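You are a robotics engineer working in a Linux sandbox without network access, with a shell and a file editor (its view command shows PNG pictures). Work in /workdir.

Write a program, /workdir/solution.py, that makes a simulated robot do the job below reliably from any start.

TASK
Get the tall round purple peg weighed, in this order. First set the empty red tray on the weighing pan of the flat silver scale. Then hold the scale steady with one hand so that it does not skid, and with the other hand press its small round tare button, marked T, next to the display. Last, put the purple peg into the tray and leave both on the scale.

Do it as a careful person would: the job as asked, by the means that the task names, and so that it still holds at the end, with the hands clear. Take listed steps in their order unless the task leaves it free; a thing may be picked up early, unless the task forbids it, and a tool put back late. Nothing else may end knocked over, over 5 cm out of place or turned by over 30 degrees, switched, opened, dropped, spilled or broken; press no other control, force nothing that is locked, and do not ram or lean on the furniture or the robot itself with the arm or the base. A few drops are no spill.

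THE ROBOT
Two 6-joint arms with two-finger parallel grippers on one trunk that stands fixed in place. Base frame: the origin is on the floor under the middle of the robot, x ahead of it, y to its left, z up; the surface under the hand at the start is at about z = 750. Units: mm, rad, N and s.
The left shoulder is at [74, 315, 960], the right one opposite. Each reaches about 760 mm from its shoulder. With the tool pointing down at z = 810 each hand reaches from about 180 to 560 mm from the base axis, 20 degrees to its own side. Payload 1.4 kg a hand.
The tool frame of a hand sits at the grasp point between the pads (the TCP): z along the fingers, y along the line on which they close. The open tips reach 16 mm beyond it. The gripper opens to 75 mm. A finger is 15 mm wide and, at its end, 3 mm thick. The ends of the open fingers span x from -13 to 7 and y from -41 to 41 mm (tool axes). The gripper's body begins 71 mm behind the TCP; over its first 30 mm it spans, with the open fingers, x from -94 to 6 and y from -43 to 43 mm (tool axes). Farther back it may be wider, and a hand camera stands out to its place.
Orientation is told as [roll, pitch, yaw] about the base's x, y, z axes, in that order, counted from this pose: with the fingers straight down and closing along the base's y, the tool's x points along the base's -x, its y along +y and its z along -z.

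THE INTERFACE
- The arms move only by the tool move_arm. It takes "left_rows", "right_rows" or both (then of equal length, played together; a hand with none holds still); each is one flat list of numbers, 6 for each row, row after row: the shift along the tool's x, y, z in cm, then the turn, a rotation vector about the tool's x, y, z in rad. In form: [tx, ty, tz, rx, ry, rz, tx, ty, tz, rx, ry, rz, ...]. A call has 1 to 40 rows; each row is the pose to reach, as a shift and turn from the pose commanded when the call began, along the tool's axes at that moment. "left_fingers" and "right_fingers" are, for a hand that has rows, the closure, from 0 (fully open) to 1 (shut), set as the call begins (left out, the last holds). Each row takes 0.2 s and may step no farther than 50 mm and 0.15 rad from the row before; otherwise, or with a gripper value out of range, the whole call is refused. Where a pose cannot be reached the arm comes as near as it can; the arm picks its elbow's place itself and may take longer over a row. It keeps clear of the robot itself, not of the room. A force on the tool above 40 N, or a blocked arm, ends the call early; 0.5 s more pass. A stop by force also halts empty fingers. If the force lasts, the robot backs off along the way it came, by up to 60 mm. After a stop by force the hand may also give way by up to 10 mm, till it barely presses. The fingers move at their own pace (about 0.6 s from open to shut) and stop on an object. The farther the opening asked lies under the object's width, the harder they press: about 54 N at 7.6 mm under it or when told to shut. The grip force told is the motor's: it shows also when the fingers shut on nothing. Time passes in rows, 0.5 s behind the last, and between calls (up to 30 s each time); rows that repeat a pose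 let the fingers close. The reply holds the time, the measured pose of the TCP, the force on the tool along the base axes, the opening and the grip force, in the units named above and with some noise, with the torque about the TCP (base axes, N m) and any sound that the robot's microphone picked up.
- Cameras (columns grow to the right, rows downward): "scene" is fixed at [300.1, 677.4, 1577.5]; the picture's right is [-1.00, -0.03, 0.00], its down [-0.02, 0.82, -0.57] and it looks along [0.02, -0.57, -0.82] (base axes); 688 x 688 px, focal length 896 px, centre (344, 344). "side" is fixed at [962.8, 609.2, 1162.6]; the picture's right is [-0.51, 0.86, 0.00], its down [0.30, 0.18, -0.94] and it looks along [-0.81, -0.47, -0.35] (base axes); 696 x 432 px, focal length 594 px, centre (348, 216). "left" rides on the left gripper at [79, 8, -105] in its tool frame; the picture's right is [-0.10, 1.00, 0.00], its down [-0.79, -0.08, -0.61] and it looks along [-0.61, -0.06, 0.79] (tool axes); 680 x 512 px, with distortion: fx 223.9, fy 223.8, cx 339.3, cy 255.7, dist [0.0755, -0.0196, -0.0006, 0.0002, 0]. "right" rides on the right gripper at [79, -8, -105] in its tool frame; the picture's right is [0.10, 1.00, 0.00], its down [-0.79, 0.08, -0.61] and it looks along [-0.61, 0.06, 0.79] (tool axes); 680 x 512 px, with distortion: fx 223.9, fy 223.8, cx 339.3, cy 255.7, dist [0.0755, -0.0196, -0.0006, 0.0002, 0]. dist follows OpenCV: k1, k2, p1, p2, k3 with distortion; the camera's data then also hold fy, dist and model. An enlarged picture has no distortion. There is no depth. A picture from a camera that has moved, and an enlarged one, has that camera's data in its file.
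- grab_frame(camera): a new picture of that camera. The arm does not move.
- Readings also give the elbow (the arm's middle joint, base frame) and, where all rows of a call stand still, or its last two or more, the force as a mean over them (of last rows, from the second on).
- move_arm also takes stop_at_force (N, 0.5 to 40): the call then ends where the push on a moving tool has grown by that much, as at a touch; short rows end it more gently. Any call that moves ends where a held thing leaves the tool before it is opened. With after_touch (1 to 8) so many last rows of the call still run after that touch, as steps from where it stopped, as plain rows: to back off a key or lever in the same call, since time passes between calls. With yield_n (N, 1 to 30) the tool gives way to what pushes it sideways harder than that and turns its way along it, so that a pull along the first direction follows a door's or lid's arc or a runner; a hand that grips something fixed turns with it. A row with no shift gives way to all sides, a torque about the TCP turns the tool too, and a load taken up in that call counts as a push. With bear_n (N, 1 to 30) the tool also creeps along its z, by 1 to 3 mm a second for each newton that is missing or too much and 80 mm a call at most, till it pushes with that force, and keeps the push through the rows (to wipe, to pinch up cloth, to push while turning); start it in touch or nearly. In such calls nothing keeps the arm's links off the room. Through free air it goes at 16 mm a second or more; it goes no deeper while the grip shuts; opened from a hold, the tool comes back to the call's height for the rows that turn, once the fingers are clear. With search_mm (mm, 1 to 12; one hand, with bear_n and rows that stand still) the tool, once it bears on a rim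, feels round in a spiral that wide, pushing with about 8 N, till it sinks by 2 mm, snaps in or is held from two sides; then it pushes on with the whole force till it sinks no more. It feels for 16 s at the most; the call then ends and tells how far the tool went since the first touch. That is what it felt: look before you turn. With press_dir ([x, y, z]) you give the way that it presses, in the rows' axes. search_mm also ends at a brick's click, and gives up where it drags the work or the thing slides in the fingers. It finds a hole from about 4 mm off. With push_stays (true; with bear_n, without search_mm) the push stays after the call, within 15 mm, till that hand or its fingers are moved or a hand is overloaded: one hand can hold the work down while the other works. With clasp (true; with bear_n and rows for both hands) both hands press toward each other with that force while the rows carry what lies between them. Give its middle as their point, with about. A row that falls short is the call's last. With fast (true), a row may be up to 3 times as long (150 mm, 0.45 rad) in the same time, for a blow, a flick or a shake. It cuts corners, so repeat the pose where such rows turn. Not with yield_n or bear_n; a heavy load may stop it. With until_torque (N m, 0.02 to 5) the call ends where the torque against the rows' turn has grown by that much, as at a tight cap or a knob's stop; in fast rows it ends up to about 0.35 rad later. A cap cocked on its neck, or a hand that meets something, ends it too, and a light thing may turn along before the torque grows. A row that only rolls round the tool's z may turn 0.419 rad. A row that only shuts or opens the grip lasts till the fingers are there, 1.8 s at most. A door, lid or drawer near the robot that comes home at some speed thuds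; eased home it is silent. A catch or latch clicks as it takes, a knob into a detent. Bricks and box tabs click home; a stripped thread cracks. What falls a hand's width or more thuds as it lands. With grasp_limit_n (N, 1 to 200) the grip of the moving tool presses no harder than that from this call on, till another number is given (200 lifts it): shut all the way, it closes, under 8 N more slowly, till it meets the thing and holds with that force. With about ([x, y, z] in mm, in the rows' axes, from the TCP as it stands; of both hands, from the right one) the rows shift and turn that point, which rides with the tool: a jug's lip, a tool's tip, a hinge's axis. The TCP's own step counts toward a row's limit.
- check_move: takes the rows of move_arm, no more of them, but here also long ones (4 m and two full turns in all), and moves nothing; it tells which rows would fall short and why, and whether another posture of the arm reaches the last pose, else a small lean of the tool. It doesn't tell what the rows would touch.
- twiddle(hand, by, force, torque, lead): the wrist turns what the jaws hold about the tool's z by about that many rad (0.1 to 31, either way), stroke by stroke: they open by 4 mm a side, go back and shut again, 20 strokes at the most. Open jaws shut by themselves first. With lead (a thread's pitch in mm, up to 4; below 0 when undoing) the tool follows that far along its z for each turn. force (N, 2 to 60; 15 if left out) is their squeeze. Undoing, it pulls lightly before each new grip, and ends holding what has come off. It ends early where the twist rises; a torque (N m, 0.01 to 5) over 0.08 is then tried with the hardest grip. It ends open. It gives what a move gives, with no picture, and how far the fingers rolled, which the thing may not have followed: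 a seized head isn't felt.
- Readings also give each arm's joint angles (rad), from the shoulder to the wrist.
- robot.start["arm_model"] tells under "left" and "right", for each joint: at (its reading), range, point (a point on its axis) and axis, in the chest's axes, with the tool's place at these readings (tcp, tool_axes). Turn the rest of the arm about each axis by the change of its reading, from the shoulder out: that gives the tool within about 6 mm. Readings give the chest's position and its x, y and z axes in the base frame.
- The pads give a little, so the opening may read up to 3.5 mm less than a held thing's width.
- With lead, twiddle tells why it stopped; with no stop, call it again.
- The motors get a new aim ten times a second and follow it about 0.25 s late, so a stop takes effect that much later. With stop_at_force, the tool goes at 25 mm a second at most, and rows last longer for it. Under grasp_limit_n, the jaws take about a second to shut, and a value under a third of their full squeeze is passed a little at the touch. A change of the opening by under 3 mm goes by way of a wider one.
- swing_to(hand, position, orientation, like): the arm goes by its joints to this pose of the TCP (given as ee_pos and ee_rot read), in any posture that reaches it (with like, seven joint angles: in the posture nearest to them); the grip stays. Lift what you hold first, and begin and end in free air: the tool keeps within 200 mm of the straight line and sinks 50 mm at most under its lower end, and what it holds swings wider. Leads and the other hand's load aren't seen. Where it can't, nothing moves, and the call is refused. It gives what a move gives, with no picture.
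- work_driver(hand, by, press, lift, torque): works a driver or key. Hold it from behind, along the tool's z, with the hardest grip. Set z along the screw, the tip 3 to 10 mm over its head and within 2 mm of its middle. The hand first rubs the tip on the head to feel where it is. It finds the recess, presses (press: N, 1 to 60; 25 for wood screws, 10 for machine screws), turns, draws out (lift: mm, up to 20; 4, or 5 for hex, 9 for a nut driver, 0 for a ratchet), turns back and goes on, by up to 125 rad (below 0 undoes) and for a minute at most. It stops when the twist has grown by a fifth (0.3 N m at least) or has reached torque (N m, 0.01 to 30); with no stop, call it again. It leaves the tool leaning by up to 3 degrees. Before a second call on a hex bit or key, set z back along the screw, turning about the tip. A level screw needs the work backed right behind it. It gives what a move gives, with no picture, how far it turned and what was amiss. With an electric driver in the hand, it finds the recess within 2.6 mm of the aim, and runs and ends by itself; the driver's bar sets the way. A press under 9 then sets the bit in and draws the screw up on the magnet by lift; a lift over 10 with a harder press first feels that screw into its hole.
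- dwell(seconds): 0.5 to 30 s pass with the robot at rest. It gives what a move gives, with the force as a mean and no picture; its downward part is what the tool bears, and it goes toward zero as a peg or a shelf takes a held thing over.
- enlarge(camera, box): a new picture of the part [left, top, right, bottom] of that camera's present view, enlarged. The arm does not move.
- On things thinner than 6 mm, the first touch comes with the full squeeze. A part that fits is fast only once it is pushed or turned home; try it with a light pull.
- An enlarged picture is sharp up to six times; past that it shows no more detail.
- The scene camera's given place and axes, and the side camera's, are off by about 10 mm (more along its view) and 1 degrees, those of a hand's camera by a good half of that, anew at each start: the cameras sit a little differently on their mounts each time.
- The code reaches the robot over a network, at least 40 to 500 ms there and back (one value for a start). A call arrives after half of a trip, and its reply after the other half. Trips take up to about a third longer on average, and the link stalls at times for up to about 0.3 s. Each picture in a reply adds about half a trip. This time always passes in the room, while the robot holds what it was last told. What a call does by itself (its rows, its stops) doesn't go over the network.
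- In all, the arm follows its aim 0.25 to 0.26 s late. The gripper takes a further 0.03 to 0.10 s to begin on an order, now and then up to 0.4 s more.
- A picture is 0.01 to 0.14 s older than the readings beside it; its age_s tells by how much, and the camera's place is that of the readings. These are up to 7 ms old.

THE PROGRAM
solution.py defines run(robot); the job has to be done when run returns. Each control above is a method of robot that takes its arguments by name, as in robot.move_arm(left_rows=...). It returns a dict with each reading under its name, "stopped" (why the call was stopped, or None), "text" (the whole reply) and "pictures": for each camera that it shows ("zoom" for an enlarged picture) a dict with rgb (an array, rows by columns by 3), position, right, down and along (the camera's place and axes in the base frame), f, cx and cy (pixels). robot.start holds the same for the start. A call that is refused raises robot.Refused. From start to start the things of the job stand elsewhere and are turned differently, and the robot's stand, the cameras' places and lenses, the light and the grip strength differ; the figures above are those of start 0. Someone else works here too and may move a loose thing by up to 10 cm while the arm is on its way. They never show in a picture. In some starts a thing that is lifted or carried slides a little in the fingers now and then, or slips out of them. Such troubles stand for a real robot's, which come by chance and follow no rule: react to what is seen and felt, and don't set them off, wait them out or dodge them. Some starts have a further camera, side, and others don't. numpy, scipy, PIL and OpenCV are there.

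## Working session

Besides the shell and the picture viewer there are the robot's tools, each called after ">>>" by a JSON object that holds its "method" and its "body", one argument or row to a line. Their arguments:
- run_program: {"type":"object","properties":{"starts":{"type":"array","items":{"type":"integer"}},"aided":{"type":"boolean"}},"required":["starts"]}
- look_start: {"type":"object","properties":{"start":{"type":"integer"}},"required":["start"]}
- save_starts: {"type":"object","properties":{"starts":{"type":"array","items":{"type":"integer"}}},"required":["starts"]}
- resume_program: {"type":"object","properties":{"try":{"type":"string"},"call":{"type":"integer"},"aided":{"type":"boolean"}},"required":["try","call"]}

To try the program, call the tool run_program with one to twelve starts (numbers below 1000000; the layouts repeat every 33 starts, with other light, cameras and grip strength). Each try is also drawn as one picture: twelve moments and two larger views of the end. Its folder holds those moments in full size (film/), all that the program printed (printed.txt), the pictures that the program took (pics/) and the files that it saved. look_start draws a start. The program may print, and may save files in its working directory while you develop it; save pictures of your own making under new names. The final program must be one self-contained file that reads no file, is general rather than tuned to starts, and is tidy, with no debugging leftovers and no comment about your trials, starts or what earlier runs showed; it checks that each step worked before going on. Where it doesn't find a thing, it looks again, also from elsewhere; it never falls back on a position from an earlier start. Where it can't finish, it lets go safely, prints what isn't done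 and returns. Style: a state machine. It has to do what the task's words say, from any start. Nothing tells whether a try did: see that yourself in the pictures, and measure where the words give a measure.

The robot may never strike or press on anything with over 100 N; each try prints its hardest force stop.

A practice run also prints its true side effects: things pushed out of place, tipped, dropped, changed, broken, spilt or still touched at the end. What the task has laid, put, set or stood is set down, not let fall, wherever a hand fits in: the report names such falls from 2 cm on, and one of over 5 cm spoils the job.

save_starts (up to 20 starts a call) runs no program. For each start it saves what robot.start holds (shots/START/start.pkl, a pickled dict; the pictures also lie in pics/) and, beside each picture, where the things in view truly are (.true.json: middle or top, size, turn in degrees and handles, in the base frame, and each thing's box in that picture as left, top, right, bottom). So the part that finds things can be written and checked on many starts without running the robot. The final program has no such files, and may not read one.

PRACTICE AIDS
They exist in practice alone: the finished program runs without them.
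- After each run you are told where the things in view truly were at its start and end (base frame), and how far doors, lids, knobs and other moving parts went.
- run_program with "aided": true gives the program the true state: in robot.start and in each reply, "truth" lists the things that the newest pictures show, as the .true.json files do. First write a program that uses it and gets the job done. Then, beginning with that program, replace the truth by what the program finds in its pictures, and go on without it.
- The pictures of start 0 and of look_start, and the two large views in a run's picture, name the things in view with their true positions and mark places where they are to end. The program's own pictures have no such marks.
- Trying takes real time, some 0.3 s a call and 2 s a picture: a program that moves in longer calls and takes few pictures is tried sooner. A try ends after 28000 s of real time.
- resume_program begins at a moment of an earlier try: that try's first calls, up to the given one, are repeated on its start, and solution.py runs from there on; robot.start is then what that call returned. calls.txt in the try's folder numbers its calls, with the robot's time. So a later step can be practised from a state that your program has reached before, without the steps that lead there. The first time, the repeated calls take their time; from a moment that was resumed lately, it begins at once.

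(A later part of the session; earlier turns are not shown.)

```bash
cd /workdir; ls; ls src dev; wc -l solution.py; cat src/a_geometry.py src/b_vision.py
```

```text
dev
old
pics
runs
shots
solution.py
src
start0
dev:
build.sh
cases.py
common.py
last_unaided.py
lib.py
m.png
m0.png
m1.png
m2.png
mont.py
pics.py
probe_tail.py
replay.py
showlog.py
sub.py
summ.py
summ2.py
t1.py
t10.py
t11.py
t12.py
t13.py
t14.py
t15.py
t16.py
t17.py
t18.py
t19.py
t2.py
t20.py
t21.py
t22.py
t23.py
t24.py
t25.py
t26.py
t27.py
t28.py
t29.py
t3.py
t4.py
t5.py
t6.py
t7.py
t8.py
t9.py

src:
a_geometry.py
b_vision.py
c_find.py
d_hand.py
e_plan.py
f_sight.py
g_job.py
z_dev.py
1459 solution.py
"""Weigh the purple peg: tray on the scale, tare while holding the scale, peg into the tray.

Lengths are in mm, angles in rad, forces in N.  A pose is a 4 x 4 matrix.  The frame of a
thing has its origin in the middle of its underside and its z upward.
"""
from collections import Counter, namedtuple
from copy import copy
from itertools import product

import cv2
import numpy as np
from numpy.linalg import inv, norm
from scipy.spatial.transform import Rotation

TABLE_Z = 750.0
STAND_FRONT, STAND_TOP = 168.0, 850.0   # the edge of the robot's own stand, over the table
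SCALE_SIZE = (170.0, 220.0, 18.0)       # x runs along the display, y away from its reader
DISPLAY_AT, DISPLAY_SIZE = (0.0, -86.0), (60.0, 24.0)
BUTTON_AT, BUTTON_RADIUS, BUTTON_TOP = (55.0, -86.0), 9.0, 20.5
PAN_AT, PAN_SIZE = (0.0, 18.0), (146.0, 140.0)
TRAY_SIZE, TRAY_WALL = (150.0, 100.0, 28.0), 2.4
TRAY_DRAFT = 0.12                       # how far its walls lean outward
PEG_RADIUS, PEG_LENGTH = 14.0, 70.0
TIP_Z, FULL_OPENING = 16.0, 75.0

# ---------------------------------------------------------------------------- geometry

TOOL_DOWN = np.diag([-1.0, 1.0, -1.0, 1.0])


def shift(x=0.0, y=0.0, z=0.0):
    pose = np.eye(4)
    pose[:3, 3] = x, y, z
    return pose


def turn(x=0.0, y=0.0, z=0.0):
    """The turn by this rotation vector."""
    pose = np.eye(4)
    pose[:3, :3] = cv2.Rodrigues(np.array([x, y, z], float))[0]
    return pose


def about(point, motion):
    return shift(*point) @ motion @ shift(*-np.asarray(point))


def apply(pose, points):
    return np.asarray(points, float) @ pose[:3, :3].T + pose[:3, 3]


def rotvec(pose):
    return Rotation.from_matrix(pose[:3, :3]).as_rotvec()


def yaw_of(pose):
    return np.arctan2(pose[1, 0], pose[0, 0])


def lean_of(pose):
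    return np.arccos(np.clip(pose[2, 2], -1, 1))


def turn_between(first, second):
    """The least turn that takes one direction to another."""
    axis = np.cross(first, second)
    return turn(*axis * np.arctan2(norm(axis), np.dot(first, second)) / max(norm(axis), 1e-9))


def levelling(pose):
    return turn_between(pose[:3, 2], [0, 0, 1])


def wrap(angle, period=2 * np.pi):
    return (angle + period / 2) % period - period / 2


def ring(length, width, radius, z, at=(0.0, 0.0)):
    """The corners of a rounded rectangle, anticlockwise."""
    arc = np.linspace(0, np.pi / 2, 7)
    points = [(at[0] + sx * (length / 2 - radius) + radius * np.cos(a + k * np.pi / 2),
               at[1] + sy * (width / 2 - radius) + radius * np.sin(a + k * np.pi / 2), z)
              for k, (sx, sy) in enumerate([(1, 1), (-1, 1), (-1, -1), (1, -1)]) for a in arc]
    return np.array(points)


def along_line(corners, step, closed=True):
    """Evenly spaced points of a polygon, and its direction at each."""
    corners = np.vstack([corners, corners[:1]]) if closed else np.asarray(corners, float)
    way = np.r_[0, np.cumsum(norm(np.diff(corners, axis=0), axis=1))]
    marks = np.arange(step / 2, way[-1], step)

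    def at(distances):
        return np.stack([np.interp(distances, way, c) for c in corners.T], axis=1)

    return at(marks), at(marks + 0.4) - at(marks - 0.4)


def button_of(scale):
    return apply(scale, [*BUTTON_AT, BUTTON_TOP])


def is_standing(peg):
    return abs(peg[2, 2]) > 0.7


def peg_middle(peg):
    return apply(peg, [0, 0, PEG_LENGTH / 2])


def resting_peg(peg, x, y, floor):
    """The peg at that place, standing or lying, whichever is nearer to its present attitude."""
    standing, axis = is_standing(peg), peg[:3, 2]
    rest = turn_between(axis, axis * ([0, 0, 1] if standing else [1, 1, 0]))
    height = PEG_LENGTH / 2 if standing else PEG_RADIUS
    return shift(x, y, floor + height) @ rest @ shift(*-peg_middle(peg)) @ peg

# ---------------------------------------------------------------------------- pictures

def camera_pose(picture):
    pose = shift(*picture["position"])
    axes = np.stack([picture["right"], picture["down"], picture["along"]], axis=1)
    pose[:3, :3] = Rotation.from_matrix(axes).as_matrix()
    return pose


def white_of(rgb):
    """The colour of the bright grey table in a picture."""
    pixels = rgb[::4, ::4].reshape(-1, 3).astype(np.float32)
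    top = pixels.max(axis=1)
    grey = (top < 250) & (pixels.min(axis=1) > 0.7 * top)
    if grey.sum() < 100:
        return np.full(3, 180, np.float32)
    return np.median(pixels[grey & (top >= np.median(top[grey]))], axis=0)


class View:
    """A picture without distortion or colour cast, and the pose of its camera."""

    def __init__(self, picture, camera=None, pivot=None):
        rgb = np.ascontiguousarray(picture["rgb"])
        self.camera = camera_pose(picture) if camera is None else camera
        self.focal = np.array([picture["f"], picture.get("fy", picture["f"])], float)
        self.centre = np.array([picture["cx"], picture["cy"]], float)
        if picture.get("dist") is not None:
            lens = np.array([[self.focal[0], 0, self.centre[0]],
                             [0, self.focal[1], self.centre[1]], [0, 0, 1]])
            rgb = cv2.undistort(rgb, lens, np.asarray(picture["dist"], float))
        self.hidden = (rgb.max(axis=2) == 0).astype(np.uint8)
        self.pivot = pivot                  # a hand's picture may be tilted about this point
        image = cv2.GaussianBlur(rgb.astype(np.float32) / white_of(rgb), (0, 0), 0.8)
        r, g, b = cv2.split(image)
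        excess, blueness = (r - g) / (r + 0.03), (b - g) / np.maximum(r - g, 0.02)
        self.grey = (r + g + b) / 3
        self.dark, self.red, self.purple = -r, r - g, 4 * (b - g) - r / 2
        self.green = (g - (r + b) / 2) / (self.grey + 0.1)
        self.is_red = (excess > 0.3) & (np.abs(blueness) < 0.2)
        self.is_purple = (excess > 0.2) & (blueness > 0.2) & (blueness < 0.9)

    def project(self, points):
        local = (np.asarray(points, float) - self.camera[:3, 3]) @ self.camera[:3, :3]
        return local[..., :2] / np.maximum(local[..., 2:], 1.0) * self.focal + self.centre

    def on_plane(self, pixels, z):
        """Where the rays of these pixels meet the level plane at that height."""
        flat = (np.atleast_2d(pixels) - self.centre) / self.focal
        rays = np.c_[flat, np.ones(len(flat))] @ self.camera[:3, :3].T
        eye = self.camera[:3, 3]
        return eye + rays * (z - eye[2]) / np.minimum(rays[:, 2:], -0.05)

    def pixels_per_mm(self, point):
        return self.focal[0] / max((point - self.camera[:3, 3]) @ self.camera[:3, 2], 20.0)

    def sample(self, layer, pixels, outside=0.0):
        pixels = np.clip(pixels, -1e4, 1e4).astype(np.float32)
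        return cv2.remap(layer, pixels[..., 0], pixels[..., 1], cv2.INTER_LINEAR,
                         borderValue=outside)

    def sees(self, pixels):
        return self.sample(self.hidden, pixels, outside=1) == 0

    def silhouette(self, points):
        mask = np.zeros_like(self.hidden)
        hull = cv2.convexHull(np.clip(self.project(points), -1e4, 1e4).astype(np.int32))
        return cv2.fillConvexPoly(mask, hull, 1)

    def without(self, mask):
        """The same view with these pixels left out."""
        view = copy(self)
        mask = cv2.morphologyEx(mask.astype(np.uint8), cv2.MORPH_OPEN, np.ones((3, 3)))
        view.hidden = self.hidden | cv2.dilate(mask, np.ones((7, 7)))
        return view

    def hide(self, points, margin=3):
        """Leave out what lies behind the convex body with these corners."""
        points = points[(points - self.camera[:3, 3]) @ self.camera[:3, 2] > 5]
        if len(points):
            self.hidden |= cv2.dilate(self.silhouette(points), np.ones((2 * margin + 1,) * 2))


# ---------------------------------------------------------------------------- edge fitting

# Points of a model's edge and its direction there.  Unless `signed` is false the layer is
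# higher on the edge's inner side, which in the picture is to the left of that direction.
Edge = namedtuple("Edge", "points directions layer signed least_step weight")
Fit = namedtuple("Fit", "pose support seen")


def find_edge(view, edge, pose, reach):
    """For each point: its pixel, the outward normal, how far along that the edge lies,
    whether the point is in view and whether an edge was found."""
    pixels = view.project(apply(pose, edge.points))
    ahead = view.project(apply(pose, edge.points + edge.directions)) - pixels
    ahead /= np.maximum(norm(ahead, axis=1, keepdims=True), 1e-9)
    normals = ahead[:, ::-1] * [-1, 1]
    steps = np.arange(-reach - 2, reach + 3)
    line = pixels[:, None] + normals[:, None] * steps[:, None]
    profile = np.mean([view.sample(edge.layer, line + k * ahead[:, None]) for k in (-1.5, 0, 1.5)],
                      axis=0)
    drop = (profile[:, :-4] + profile[:, 1:-3] - profile[:, 3:-1] - profile[:, 4:]) / 2
    drop = drop if edge.signed else np.abs(drop)
    clear = view.sees(line)
    drop = drop * (clear[:, :-4] & clear[:, 4:])
    peaks = np.zeros_like(drop)
    peaks[:, 1:-1] = drop[:, 1:-1] * (drop[:, 1:-1] >= np.maximum(drop[:, :-2], drop[:, 2:]))
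    appeal = np.sqrt(np.maximum(peaks, 0)) * (1 - 0.5 * (steps[2:-2] / reach) ** 2)
    best = np.clip(appeal.argmax(axis=1), 1, 2 * reach - 1)
    rows = np.arange(len(best))
    before, top, after = (drop[rows, best + k] for k in (-1, 0, 1))
    fine = np.clip(0.5 * (after - before) / np.maximum(2 * top - before - after, 1e-6), -1, 1)
    visible = clear[:, reach] & clear[:, reach + 4]
    found = visible & (peaks[rows, best] > edge.least_step)
    return pixels, normals, best - reach + fine, visible, found


def fit_pose(view, edges_of, start, spread, reach_mm, pivot=None):
    """Move a model from its starting pose till its edges lie on those of the picture.

    `spread` is how far the pose may be off: x, y, z, yaw, and tilt about the pivot."""
    origin = start[:3, 3]
    pivot = origin if pivot is None else pivot
    spread = np.array([*spread, spread[-1]], float)
    zoom = view.pixels_per_mm(origin)

    def posed(x):
        moved = shift(*x[:3] * spread[:3]) @ about(origin, turn(z=x[3] * spread[3])) @ start
        return about(pivot, turn(*x[4:] * spread[4:])) @ moved

    x = np.zeros(6)
    for share in (1, 1, 0.6, 0.4, 0.25, 0.15, 0.1):
        reach = int(max(4, 2 * zoom, share * reach_mm * zoom))
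        parts = []
        for edge in edges_of(view, posed(x)):
            pixels, normals, gaps, _, found = find_edge(view, edge, posed(x), reach)
            parts.append(np.c_[edge.points, normals, (pixels * normals).sum(axis=1) + gaps,
                               np.full(len(gaps), edge.weight)][found])
        data = np.vstack(parts)
        if len(data) < 12:
            return Fit(posed(x), [0.0] * len(parts), [0.0] * len(parts))

        def misses(x):
            return (view.project(apply(posed(x), data[:, :3])) * data[:, 3:5]).sum(axis=1) - data[:, 5]

        for softness in (0.5, 0.25, 0.15):
            miss = misses(x)
            slopes = np.stack([(misses(x + 1e-3 * e) - miss) / 1e-3 for e in np.eye(6)], axis=1)
            weights = data[:, 6] / (1 + (miss / max(0.7, softness * reach)) ** 2) / (0.3 * reach) ** 2
            x -= np.linalg.solve(slopes.T * weights @ slopes + np.eye(6),
                                 slopes.T * weights @ miss + x)
    support, seen = [], []
    for edge in edges_of(view, posed(x)):
        _, _, gaps, visible, found = find_edge(view, edge, posed(x), int(max(4, 3 * zoom)))
        good = found & (np.abs(gaps) < max(1.5, 1.2 * zoom))
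        support.append(good.sum() / max(visible.sum(), 0.3 * len(visible)))
        seen.append(visible.mean())
    return Fit(posed(x), support, seen)


# ---------------------------------------------------------------------------- models

TRAY_CORNERS = np.vstack([ring(150, 100, 12, 27.5), ring(150, 100, 12, 24), ring(145, 95, 10, 3),
                          ring(140, 90, 8, 0)])
PEG_CORNERS = np.vstack([ring(2 * r, 2 * r, r, z) for r, z in
                         ((PEG_RADIUS - 1, 0), (PEG_RADIUS, 1), (PEG_RADIUS, PEG_LENGTH - 1),
                          (PEG_RADIUS - 1, PEG_LENGTH))])
SCALE_RIM = along_line(ring(SCALE_SIZE[0] - 2, SCALE_SIZE[1] - 2, 19, SCALE_SIZE[2] - 0.7), 6)
DISPLAY_RIM = along_line(ring(*DISPLAY_SIZE, 0.1, SCALE_SIZE[2], DISPLAY_AT), 3)
BUTTON_CORNERS = np.vstack([ring(2 * BUTTON_RADIUS, 2 * BUTTON_RADIUS, BUTTON_RADIUS, z, BUTTON_AT)
                            for z in (SCALE_SIZE[2], BUTTON_TOP - 0.8)])
# One finger, measured from its inner face: the outer edge of its front, and its back edge.
FINGER_FRONT = np.array([(7, 1.4, 13.2), (7, 5.4, -10), (7, 12, -27.6), (7, 27, -56)])
FINGER_BACK = np.array([(5, 0, 15.8), (-4.5, 0, 15.8), (-18.4, 0, 0.9), (-60, 0, -45)])


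def outline(view, pose, corners, step):
    """The contour of a convex body in this view."""
    hull = cv2.convexHull(view.project(apply(pose, corners)).astype(np.float32),
                          clockwise=True, returnPoints=False)
    return along_line(corners[hull[:, 0]], step)


def tray_edges(view, pose):
    return [Edge(*outline(view, pose, TRAY_CORNERS, 4), view.red, True, 0.06, 1.0)]


def tray_rim_edges(view, pose):
    """On the shiny scale the tray's foot fades into its mirror image, and the rim stands out."""
    return [Edge(*outline(view, pose, TRAY_CORNERS[TRAY_CORNERS[:, 2] > 20], 4), view.red, True, 0.04, 1.0)]


def peg_edges(view, pose):
    return [Edge(*outline(view, pose, PEG_CORNERS, 2), view.purple, True, 0.08, 1.0)]


def panel_edges(view, pose):
    return [Edge(*DISPLAY_RIM, view.green, True, 0.012, 1.0),
            Edge(*outline(view, pose, BUTTON_CORNERS, 2), -view.grey, True, 0.05, 1.5)]


def scale_edges(view, pose):
    return [Edge(*SCALE_RIM, view.grey, False, 0.02, 0.4)] + panel_edges(view, pose)


def finger(points, side, opening):
    return (points + [0, opening / 2, 0]) * [1, side, 1]


def open_finger_edges(view, _pose):
    edges = []
    for side in (1, -1):
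        contour = finger(np.vstack([FINGER_FRONT[2::-1], FINGER_BACK[:3]]), side, FULL_OPENING)
        edges.append(Edge(*along_line(contour[::side], 1.5, closed=False), view.dark, True, 0.08, 1.0))
    return edges


def hide_hand(view, tool, opening):
    for side in (1, -1):
        for k in range(3):
            piece = np.vstack([FINGER_FRONT[k:k + 2], FINGER_FRONT[k:k + 2] * [1, 0, 1],
                               FINGER_BACK[max(k - 1, 0):k + 2]])
            view.hide(apply(tool, finger(piece, side, opening)))
    view.hide(apply(tool, list(product((-90, 7), (-70, 70), (-56, -100)))))


def hide_stand(view):
    if view.camera[0, 3] < STAND_FRONT:
        view.hide(np.array(list(product(STAND_FRONT - np.arange(0, 300, 30), range(-480, 481, 20),
                                        [STAND_TOP]))))
```

```bash
cd /workdir; cat src/c_find.py src/d_hand.py
```

```text
# ---------------------------------------------------------------------------- finding things

WORK_AREA = (60, 860, -560, 680)        # least and greatest x and y


def top_view(view, z, step):
    """A level grid over the work area, and its pixels in the picture."""
    xs, ys = np.arange(*WORK_AREA[:2], step), np.arange(*WORK_AREA[2:], step)
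    grid = np.stack([*np.meshgrid(xs, ys), np.full((len(ys), len(xs)), z)], axis=-1)
    return grid, view.project(grid)


def scale_guesses(view, _floors):
    """Poses at which a small dark disc has a pale green field beside it, both on plain grey."""
    grid, pixels = top_view(view, TABLE_Z + SCALE_SIZE[2], 2)
    clear = view.sees(pixels)
    grey = cv2.blur(view.sample(view.grey, pixels), (2, 2))
    green = cv2.blur(view.sample(view.green, pixels), (2, 2)) * clear
    around = np.sort([np.roll(grey, np.rint([7 * np.sin(a), 7 * np.cos(a)]).astype(int), (0, 1))
                      for a in np.arange(8) * np.pi / 4], axis=0)[2]
    darkness = (around - cv2.blur(grey, (6, 6))) / (around + 0.1) * clear * (np.abs(green) < 0.1)
    rows, columns = np.nonzero((darkness >= cv2.dilate(darkness, np.ones((7, 7)))) & (darkness > 0.06))
    yaws = np.arange(72) * np.pi / 36
    offset = complex(*DISPLAY_AT) - complex(*BUTTON_AT)
    inside = offset + np.array([complex(x, y) for x in (-24, -19, 19, 24) for y in (-6, 0, 6)])
    outside = offset + np.array([complex(x, y) for x in (-20, 0, 20) for y in (-18, 18, 26)]
                                + [-38, 38])
    guesses = []
    for k in np.argsort(-darkness[rows, columns])[:120]:
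        spot = complex(columns[k], rows[k])
        inner, outer = (view.sample(green, np.stack([p.real, p.imag], axis=-1)) for p in
                        (spot + np.outer(np.exp(1j * yaws), q) / 2 for q in (inside, outside)))
        field = np.percentile(inner, 30, axis=1)
        low, high = np.percentile(outer, [15, 75], axis=1)
        contrast = (np.minimum(field - high, 0.06) - (high - low) / 2
                    - np.maximum(np.abs(high) - 0.04, 0) - np.maximum(field - 0.2, 0))
        contrast = np.convolve(np.tile(contrast, 3), np.ones(3) / 3, "same")[72:144]
        pose = (shift(*grid[rows[k], columns[k], :2], TABLE_Z) @ turn(z=yaws[contrast.argmax()])
                @ shift(-BUTTON_AT[0], -BUTTON_AT[1]))
        guesses.append((contrast.max() * darkness[rows[k], columns[k]] ** 0.5, pose))
    return [pose for score, pose in sorted(guesses, key=lambda g: -g[0])[:4] if score > 0]


def tray_guesses(view, floors):
    """The pose at which a rectangle of the tray's size best covers red and nothing else."""
    guesses = []
    for floor in floors:
        grid, pixels = top_view(view, floor + 0.7 * TRAY_SIZE[2], 5)
        red = view.sample(view.is_red.astype(np.float32), pixels) * view.sees(pixels)
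        bare = (view.sample(view.grey, pixels) > 0.45) * view.sees(pixels) * (1 - red)
        if red.sum() < 100:
            continue
        x, y = np.meshgrid(*[np.arange(-20, 21) * 5.0] * 2)
        best = (0, None)
        for yaw in np.arange(30) * np.pi / 30:
            shape = ((np.abs(x * np.cos(yaw) + y * np.sin(yaw)) < TRAY_SIZE[0] / 2)
                     & (np.abs(y * np.cos(yaw) - x * np.sin(yaw)) < TRAY_SIZE[1] / 2))
            cover = cv2.filter2D((red - bare).astype(np.float32), -1,
                                 cv2.blur(shape.astype(np.float32), (5, 5)))
            _, score, _, (column, row) = cv2.minMaxLoc(cover)
            if score > best[0]:
                best = (score, shift(*grid[row, column, :2], floor) @ turn(z=yaw))
        guesses += [best[1]] if best[0] > 100 else []
    return guesses


def lying_peg(middle, yaw):
    return shift(*middle) @ turn(z=yaw) @ turn(y=np.pi / 2) @ shift(z=-PEG_LENGTH / 2)


def peg_guesses(view, floors):
    """A standing and a lying pose for each purple patch that is large enough."""
    mask = cv2.morphologyEx(view.is_purple.astype(np.uint8), cv2.MORPH_OPEN, np.ones((3, 3)))
    _, labels, stats, middles = cv2.connectedComponentsWithStats(mask)
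    guesses = []
    for k in 1 + np.argsort(-stats[1:, cv2.CC_STAT_AREA])[:8]:
        for floor in floors:
            middle = view.on_plane(middles[k], floor + PEG_LENGTH / 2)[0]
            area = stats[k, cv2.CC_STAT_AREA] / view.pixels_per_mm(middle) ** 2
            if not (400 < area < 6000 and WORK_AREA[0] < middle[0] < WORK_AREA[1]
                    and WORK_AREA[2] < middle[1] < WORK_AREA[3]):
                continue
            spots = view.on_plane(np.argwhere(labels == k)[:, ::-1], floor + PEG_RADIUS)
            axis = np.linalg.eigh(np.cov(spots[:, :2].T))[1][:, 1]
            guesses += [shift(*middle[:2], floor),
                        lying_peg(spots.mean(axis=0), np.arctan2(axis[1], axis[0]))]
    return guesses


def filling(view, mask, corners, pose):
    """The share of a body's visible silhouette that the mask fills."""
    inside = (view.silhouette(apply(pose, corners)) > 0) & (view.hidden == 0)
    return (mask & inside).sum() / max(inside.sum(), 50)


def scale_quality(_view, fit):
    """The supported share of what is in view; reflections may swallow display or button."""
    shares = [weights * fit.seen @ fit.support / max(weights @ fit.seen, 0.5)
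              for weights in np.array([(1, 0.8, 0.8), (1, 0, 0.8), (1, 0.8, 0)])]
    return max(shares[0], 0.9 * max(shares)) if fit.support[0] > 0.25 and fit.seen[0] > 0.12 else 0.0


def tray_quality(view, fit):
    filled = filling(view, view.is_red, TRAY_CORNERS, fit.pose)
    return fit.support[0] * min(1, filled / 0.75) * min(1, fit.seen[0] / 0.4)


def peg_quality(view, fit):
    filled = filling(view, view.is_purple, PEG_CORNERS, fit.pose)
    return (fit.support[0] * min(1, filled / 0.75) * min(1, fit.seen[0] / 0.4)
            * (1 if is_standing(fit.pose) else 0.95))


# A recipe is a sequence of fits, each with its model and how far that looks for edges.
# Shadows run beside the scale's rim, so its first recipe lets display and button lead.
Kind = namedtuple("Kind", "name size corners guesses quality recipes")
SCALE = Kind("scale", SCALE_SIZE, ring(*SCALE_SIZE[:2], 20, SCALE_SIZE[2]), scale_guesses, scale_quality,
             ([(panel_edges, 14), (scale_edges, 4)], [(scale_edges, 5)], [(scale_edges, 14)]))
TRAY = Kind("tray", TRAY_SIZE, TRAY_CORNERS, tray_guesses, tray_quality,
            ([(tray_rim_edges, 14)], [(tray_edges, 14)]))
PEG = Kind("peg", (2 * PEG_RADIUS, 2 * PEG_RADIUS, PEG_LENGTH), PEG_CORNERS, peg_guesses, peg_quality,
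           ([(peg_edges, 14)],))
FAIR, GOOD, SURE = 0.58, 0.7, 0.87      # a fit confirms a pose; is believed; ends the search
Match = namedtuple("Match", "quality pose")


def fit_thing(view, kind, guess, spread):
    best = Match(-1.0, guess)
    for recipe in kind.recipes:
        pose = guess
        for model, reach in recipe:
            fit = fit_pose(view, model, pose, spread, reach, view.pivot)
            pose = fit.pose
        quality = kind.quality(view, fit)
        if quality > best.quality + 0.02:
            best = Match(quality, pose)
        if best.quality > (SURE if kind is SCALE else 0.97):
            break
    return best


def best_match(view, kind, guesses, least=GOOD, height=10, tilt=0.05):
    """The best of the fits from these guesses, or None if it is not good enough."""
    if kind is not PEG:
        view = view.without(view.is_purple | view.is_red if kind is SCALE else view.is_purple)
    spread = (20, 20, 15, 0.15, 0.02) if view.pivot is None else (20, 20, height, 0.15, tilt)
    best = Match(0.0, None)
    for guess in guesses:
        match = fit_thing(view, kind, guess, spread)
        if match.quality > best.quality + 0.01:
            best = match
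        if best.quality >= SURE and (kind is not PEG or is_standing(best.pose)):
            break
    return best if best.quality >= least else None


def recognise(view, kind, expected=None, **spread):
    """Look for a thing where it is expected, then farther off, then just beside that place."""
    def guesses():
        if expected is not None:
            yield expected
        for guess in kind.guesses(view, (TABLE_Z, TABLE_Z + SCALE_SIZE[2])):
            ray = view.camera[:3, 3] - guess[:3, 3]
            if ray[2] > 0.3 * norm(ray) and (expected is None or norm((guess - expected)[:2, 3]) < 200):
                yield guess
        if expected is not None:
            for angle in np.arange(6) * np.pi / 3:
                yield shift(18 * np.cos(angle), 18 * np.sin(angle)) @ expected

    match = best_match(view, kind, guesses(), FAIR, **spread)
    if match is None or match.quality >= GOOD:
        return match
    confirms = expected is not None and norm(apply(match.pose - expected, kind.corners), axis=1).max() < 25
    return match if confirms else None


def count_digits(view, scale):
    """How many digits the display shows before its "g", or None if it cannot be read."""
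    xs, ys = np.arange(-28.5, 28.6, 0.5), np.arange(-8, 8.1, 0.5)
    grid = np.stack([*np.meshgrid(xs + DISPLAY_AT[0], ys + DISPLAY_AT[1]),
                     np.full((len(ys), len(xs)), SCALE_SIZE[2])], axis=-1)
    pixels = view.project(apply(scale, grid))
    width, height = norm(pixels[0, -1] - pixels[0, 0]), norm(pixels[-1, 0] - pixels[0, 0])
    if width < 45 or height < 8 or view.sees(pixels).mean() < 0.98:
        return None
    grey = view.sample(view.grey, pixels)
    ground = cv2.morphologyEx(grey, cv2.MORPH_CLOSE, np.ones((1, 27)), borderType=cv2.BORDER_REPLICATE)
    ink = np.percentile(1 - grey / np.maximum(ground, 0.05), 80, axis=0)
    marks = xs[ink > 0.4 * ink.max()]
    if ink.max() < 0.08 or abs(marks[0] + marks[-1]) > 7 or marks[-1] - marks[0] < 22:
        return None
    return 1 if marks[-1] - marks[0] < 35 else 2

# ---------------------------------------------------------------------------- arms and hands

TRAVEL_Z = 885.0                        # at this height the fingers pass over all three things
JOINT_MARGIN = 0.06
JOINT_LAG = np.array([5, 11, 7, 6, 5, 5]) / 1000        # how far friction holds each joint back
FINGER_BOX = (220, 170, 460, 350)       # the part of a hand's picture that shows its fingertips


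class Setback(Exception):
    """A step did not work out."""


class Moved(Setback):
    """A thing is not where it was, and its new place is known."""


class Link:
    """The calls to the robot, its newest readings and the tool poses as read."""

    def __init__(self, robot):
        self.robot, self.readings, self.tools = robot, None, {}
        self.keep(robot.start)

    def keep(self, readings):
        self.readings = readings
        for side in ("left", "right"):
            pose = shift(*readings[f"{side}_ee_pos"])
            pose[:3, :3] = Rotation.from_euler("xyz", readings[f"{side}_ee_rot"]).as_matrix()
            self.tools[side] = pose @ TOOL_DOWN

    def call(self, name, **arguments):
        try:
            reply = getattr(self.robot, name)(**arguments)
        except self.robot.Refused as refusal:
            raise Setback(f"{name} was refused: {refusal}") from refusal
        if "left_ee_pos" in reply:
            self.keep(reply)
        return reply

    def picture(self, camera, box=None):
        if box is None:
            return self.call("grab_frame", camera=camera)["pictures"][camera]
        return self.call("enlarge", camera=camera, box=[int(b) for b in box])["pictures"]["zoom"]


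class Arm:
    """The poses that an arm can take: its base turns, three joints pitch, two turn the hand."""

    def __init__(self, model, chest):
        points, roll_axis = apply(chest, model["point"]), np.array(model["axis"][6])
        tool = chest @ shift(*model["tcp"])
        tool[:3, :3] = np.transpose(model["tool_axes"])
        wrist = points[6] + roll_axis * ((points[5] - points[6]) @ roll_axis)
        self.base, self.wrist = points[0], apply(inv(tool), wrist)
        self.shoulder = complex(norm((points[1] - self.base)[:2]), points[1][2])
        self.lengths = norm(np.diff([points[1], points[3], points[4], wrist], axis=0), axis=1)
        mirror = np.sign(model["axis"][0][2])
        play = (np.transpose(model["range"]) - model["at"])[:, [0, 1, 3, 4, 5, 6]]
        self.low, self.high = np.sort(self.angles(tool) + play * [mirror, 1, 1, 1, mirror, mirror], axis=0)
        self.low[2] = max(self.low[2], 0.3)             # keeps the elbow off the full stretch

    def heading(self, tool):
        x, y, _ = apply(tool, self.wrist) - self.base
        return np.arctan2(y, x)

    def angles(self, tool):
        heading = self.heading(tool)
        local = turn(z=-heading) @ shift(-self.base[0], -self.base[1]) @ tool
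        upper, fore, last = self.lengths
        wrist, down = apply(local, self.wrist), complex(local[0, 2], local[2, 2])
        span = complex(wrist[0], wrist[2]) - last * down / abs(down) - self.shoulder
        bend = np.arccos(np.clip((abs(span) ** 2 - upper ** 2 - fore ** 2) / (2 * upper * fore), -1, 1))
        rise = np.angle(span) + np.angle(upper + fore * np.exp(1j * bend))
        return np.array([heading, -rise, bend, rise - bend - np.angle(down),
                         -np.arcsin(np.clip(local[1, 2], -1, 1)), np.arctan2(local[1, 0], local[1, 1])])

    def nudge(self, tool, change):
        """The small motion of the tool, in its own axes, for a change of the joint angles."""
        def motion(x):
            return shift(*x[:3]) @ turn(*x[3:] / 300)

        slopes = np.stack([self.angles(tool @ motion(x)) - self.angles(tool) for x in np.eye(6)], axis=1)
        return motion(np.linalg.solve(slopes.T @ slopes + 1e-8 * np.eye(6), slopes.T @ change))

    def margin(self, tool):
        """How far the tightest joint is from its limit; below zero out of reach."""
        angles = self.angles(tool)
        return min((angles - self.low).min(), (self.high - angles).min())


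def yaw_and_lean(tool):
    upright = tool @ TOOL_DOWN
    yaw = yaw_of(levelling(upright) @ upright)
    return yaw, rotvec(turn(z=-yaw) @ upright)


def tool_at(place, yaw=0.0, roll=0.0, pitch=0.0):
    """A pose with the fingers down; a positive pitch points them away from the hand's camera."""
    return shift(*place) @ turn(z=yaw) @ turn(x=roll) @ turn(y=-pitch) @ TOOL_DOWN


class Hand:
    """A hand with its camera.  Its poses are the readings, corrected by what it has seen."""

    def __init__(self, link, side):
        self.link, self.side, self.outward = link, side, 1 if side == "left" else -1
        start = link.robot.start
        self.arm = Arm(start["arm_model"][side], shift(*start["chest position"]))
        self.told_mount = self.mount = inv(self.reading) @ camera_pose(start["pictures"][side])
        self.calibrated = False
        self.tilt, self.rise = np.eye(4), 0.0
        self.lag = np.zeros(6)                          # of the joints behind their command
        self.holds, self.load = None, None              # a Kind, and its pose in the tool frame
        self.aim, self.failed_aims = None, []           # tool poses

    def read(self, name):
        return self.link.readings[f"{self.side}_{name}"]

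    @property
    def opening(self):
        return self.read("grip_width")

    @property
    def reading(self):
        return self.link.tools[self.side]

    @property
    def tool(self):
        return self.error(self.reading) @ self.reading

    def error(self, pose):
        """What turns a reading near this pose into the true pose."""
        heading = turn(z=self.arm.heading(pose))
        return shift(z=self.rise) @ about(pose[:3, 3], heading @ self.tilt @ heading.T)

    def learn(self, seen, floor):
        """Correct the readings by a thing seen that truly lies level on that floor."""
        tool = self.tool
        heading, level = turn(z=self.arm.heading(tool)), levelling(seen)
        seen = about(tool[:3, 3], level) @ seen
        self.tilt = heading.T @ level @ heading @ self.tilt
        self.rise += floor - seen[2, 3]
        return shift(z=floor - seen[2, 3]) @ seen

    def margin(self, pose):
        return self.arm.margin(inv(self.error(pose)) @ pose)

    def within_reach(self, pose):
        """The nearest pose in reach: an empty hand leans outward, a laden one draws in."""
        heading = self.arm.heading(pose)
        outward = np.array([np.cos(heading), np.sin(heading), 0])
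        for k in range(20):
            if self.holds:
                nearer = shift(*-4 * k * outward) @ pose
            else:
                nearer = about(pose[:3, 3], turn(*0.04 * k * np.cross(outward, [0, 0, 1]))) @ pose
            if self.margin(nearer) >= JOINT_MARGIN - 0.02:
                return nearer
        return pose

    def waypoints(self, goal):
        """A path on which the load's middle, or else the TCP, goes straight."""
        pivot = self.load[:3, 3] if self.holds else np.zeros(3)
        ends = []
        for pose in (self.tool, goal):
            heading, (yaw, lean) = self.arm.heading(pose), yaw_and_lean(pose)
            ends.append(np.r_[apply(pose, pivot), heading + wrap(yaw - heading), lean])
        poses = [shift(*p[:3]) @ turn(z=p[3]) @ turn(*p[4:]) @ TOOL_DOWN @ shift(*-pivot)
                 for p in np.linspace(*ends, 13)[1:-1]]
        far = norm(goal[:2, 3] - self.tool[:2, 3]) > 40 or abs(ends[1][3] - ends[0][3]) > 0.5
        poses = [self.within_reach(pose) if far else pose for pose in poses] + [goal]
        return [poses] if abs(ends[1][3] - ends[0][3]) < 2.2 else [poses[:6], poses[6:]]

    def send(self, rows, **options):
        return self.link.call("move_arm", **{f"{self.side}_rows": np.ravel(rows).tolist()}, **options)

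    def follow(self, poses, stride, **options):
        """Go through these poses, easing in and out, by at most `stride` mm a row.

        A joint that turns back is led by its friction's lag.  Tells whether a force stopped it."""
        start, lag, steps = self.reading, self.lag, [np.zeros(6)]
        angles = self.arm.angles(start)
        for pose in poses:
            pose = inv(self.error(pose)) @ pose
            before, angles = angles, self.arm.angles(pose)
            gain = 5 * len(poses)
            lag = np.clip(lag + gain * (angles - before), -JOINT_LAG, JOINT_LAG)
            step = inv(start) @ pose @ self.arm.nudge(pose, lag - self.lag)
            steps.append(np.r_[step[:3, 3] / 10, rotvec(step)])
        change = np.diff(steps, axis=0)
        effort = np.r_[0, np.cumsum(np.maximum(norm(change[:, :3], axis=1) * 10 / stride,
                                               norm(change[:, 3:], axis=1) / 0.13) + 1e-6)]
        time = np.r_[np.linspace(0, 1, min(int(1.5 * effort[-1]) + 2, 40))[1:], 1]
        marks = effort[-1] * time ** 2 * (3 - 2 * time)
        rows = np.stack([np.interp(marks, effort, column) for column in np.transpose(steps)], axis=1)
        self.lag = lag
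        return self.send(rows, **options)["stopped"]

    def move_to(self, goal, tolerance=5.0, guard=None):
        """Go to a pose.  With a guard force the move is slow, and ends where it meets that force."""
        options = {} if guard is None else {"stop_at_force": guard}
        for attempt in range(3):
            miss = inv(goal) @ self.tool
            if norm(miss[:3, 3]) < (tolerance if attempt else 1) and norm(rotvec(miss)) < 0.05:
                return
            for poses in self.waypoints(goal):
                stopped = self.follow(poses, 30 if self.holds else 42, **options)
                if stopped and guard:
                    return
                if stopped:
                    raise Setback(f"the {self.side} hand was stopped: {stopped}")
        if norm(goal[:3, 3] - self.tool[:3, 3]) > tolerance + 10:
            raise Setback(f"the {self.side} hand falls short of its aim")

    def climb(self, height=TRAVEL_Z):
        """Rise to that height, if the hand is lower."""
        tool = self.tool
        if tool[2, 3] < height - 15:
            self.move_to(self.within_reach(shift(z=height - tool[2, 3]) @ tool), 12)

    def travel(self, goal):
        """Take the empty hand over everything to a pose."""
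        miss = inv(goal) @ self.tool
        if norm(goal[:2, 3] - self.tool[:2, 3]) > 40 or norm(rotvec(miss)) > 0.3:
            self.climb()
            if goal[2, 3] < TRAVEL_Z - 20:
                self.move_to(self.within_reach(shift(z=TRAVEL_Z - goal[2, 3]) @ goal), 20)
        self.move_to(self.within_reach(goal), 15)

    def withdraw(self, distance):
        self.move_to(self.within_reach(self.tool @ shift(z=-distance)), 15)

    def set_opening(self, opening):
        """Move the fingers; at 0 they shut on what lies between them."""
        for _ in range(2):
            if abs(self.opening - opening) > (3 if opening else 0.5):
                self.send(np.zeros((3, 6)), **{f"{self.side}_fingers": 1 - opening / FULL_OPENING})

    def bear_down(self, force, rows, **options):
        down = self.tool[:3, :3].T @ [0, 0, -1]
        return self.send(np.zeros((rows, 6)), bear_n=force, press_dir=down.tolist(), **options)

    def view(self, box=None):
        picture = self.link.picture(self.side, box)
        self.link.tools[self.side] = camera_pose(picture) @ inv(self.told_mount)
        return View(picture, self.tool @ self.mount, self.tool[:3, 3])

    def calibrate(self):
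        """Find how the camera truly sits on the hand, from the outline of the open fingers."""
        view = View(self.link.picture(self.side, FINGER_BOX), self.told_mount)
        fit = fit_pose(view, open_finger_edges, np.eye(4), (6, 6, 6, 0.01, 0.01), 14,
                       self.told_mount[:3, 3])
        if min(fit.support) >= 0.8:
            self.mount, self.calibrated = inv(fit.pose) @ self.told_mount, True
```

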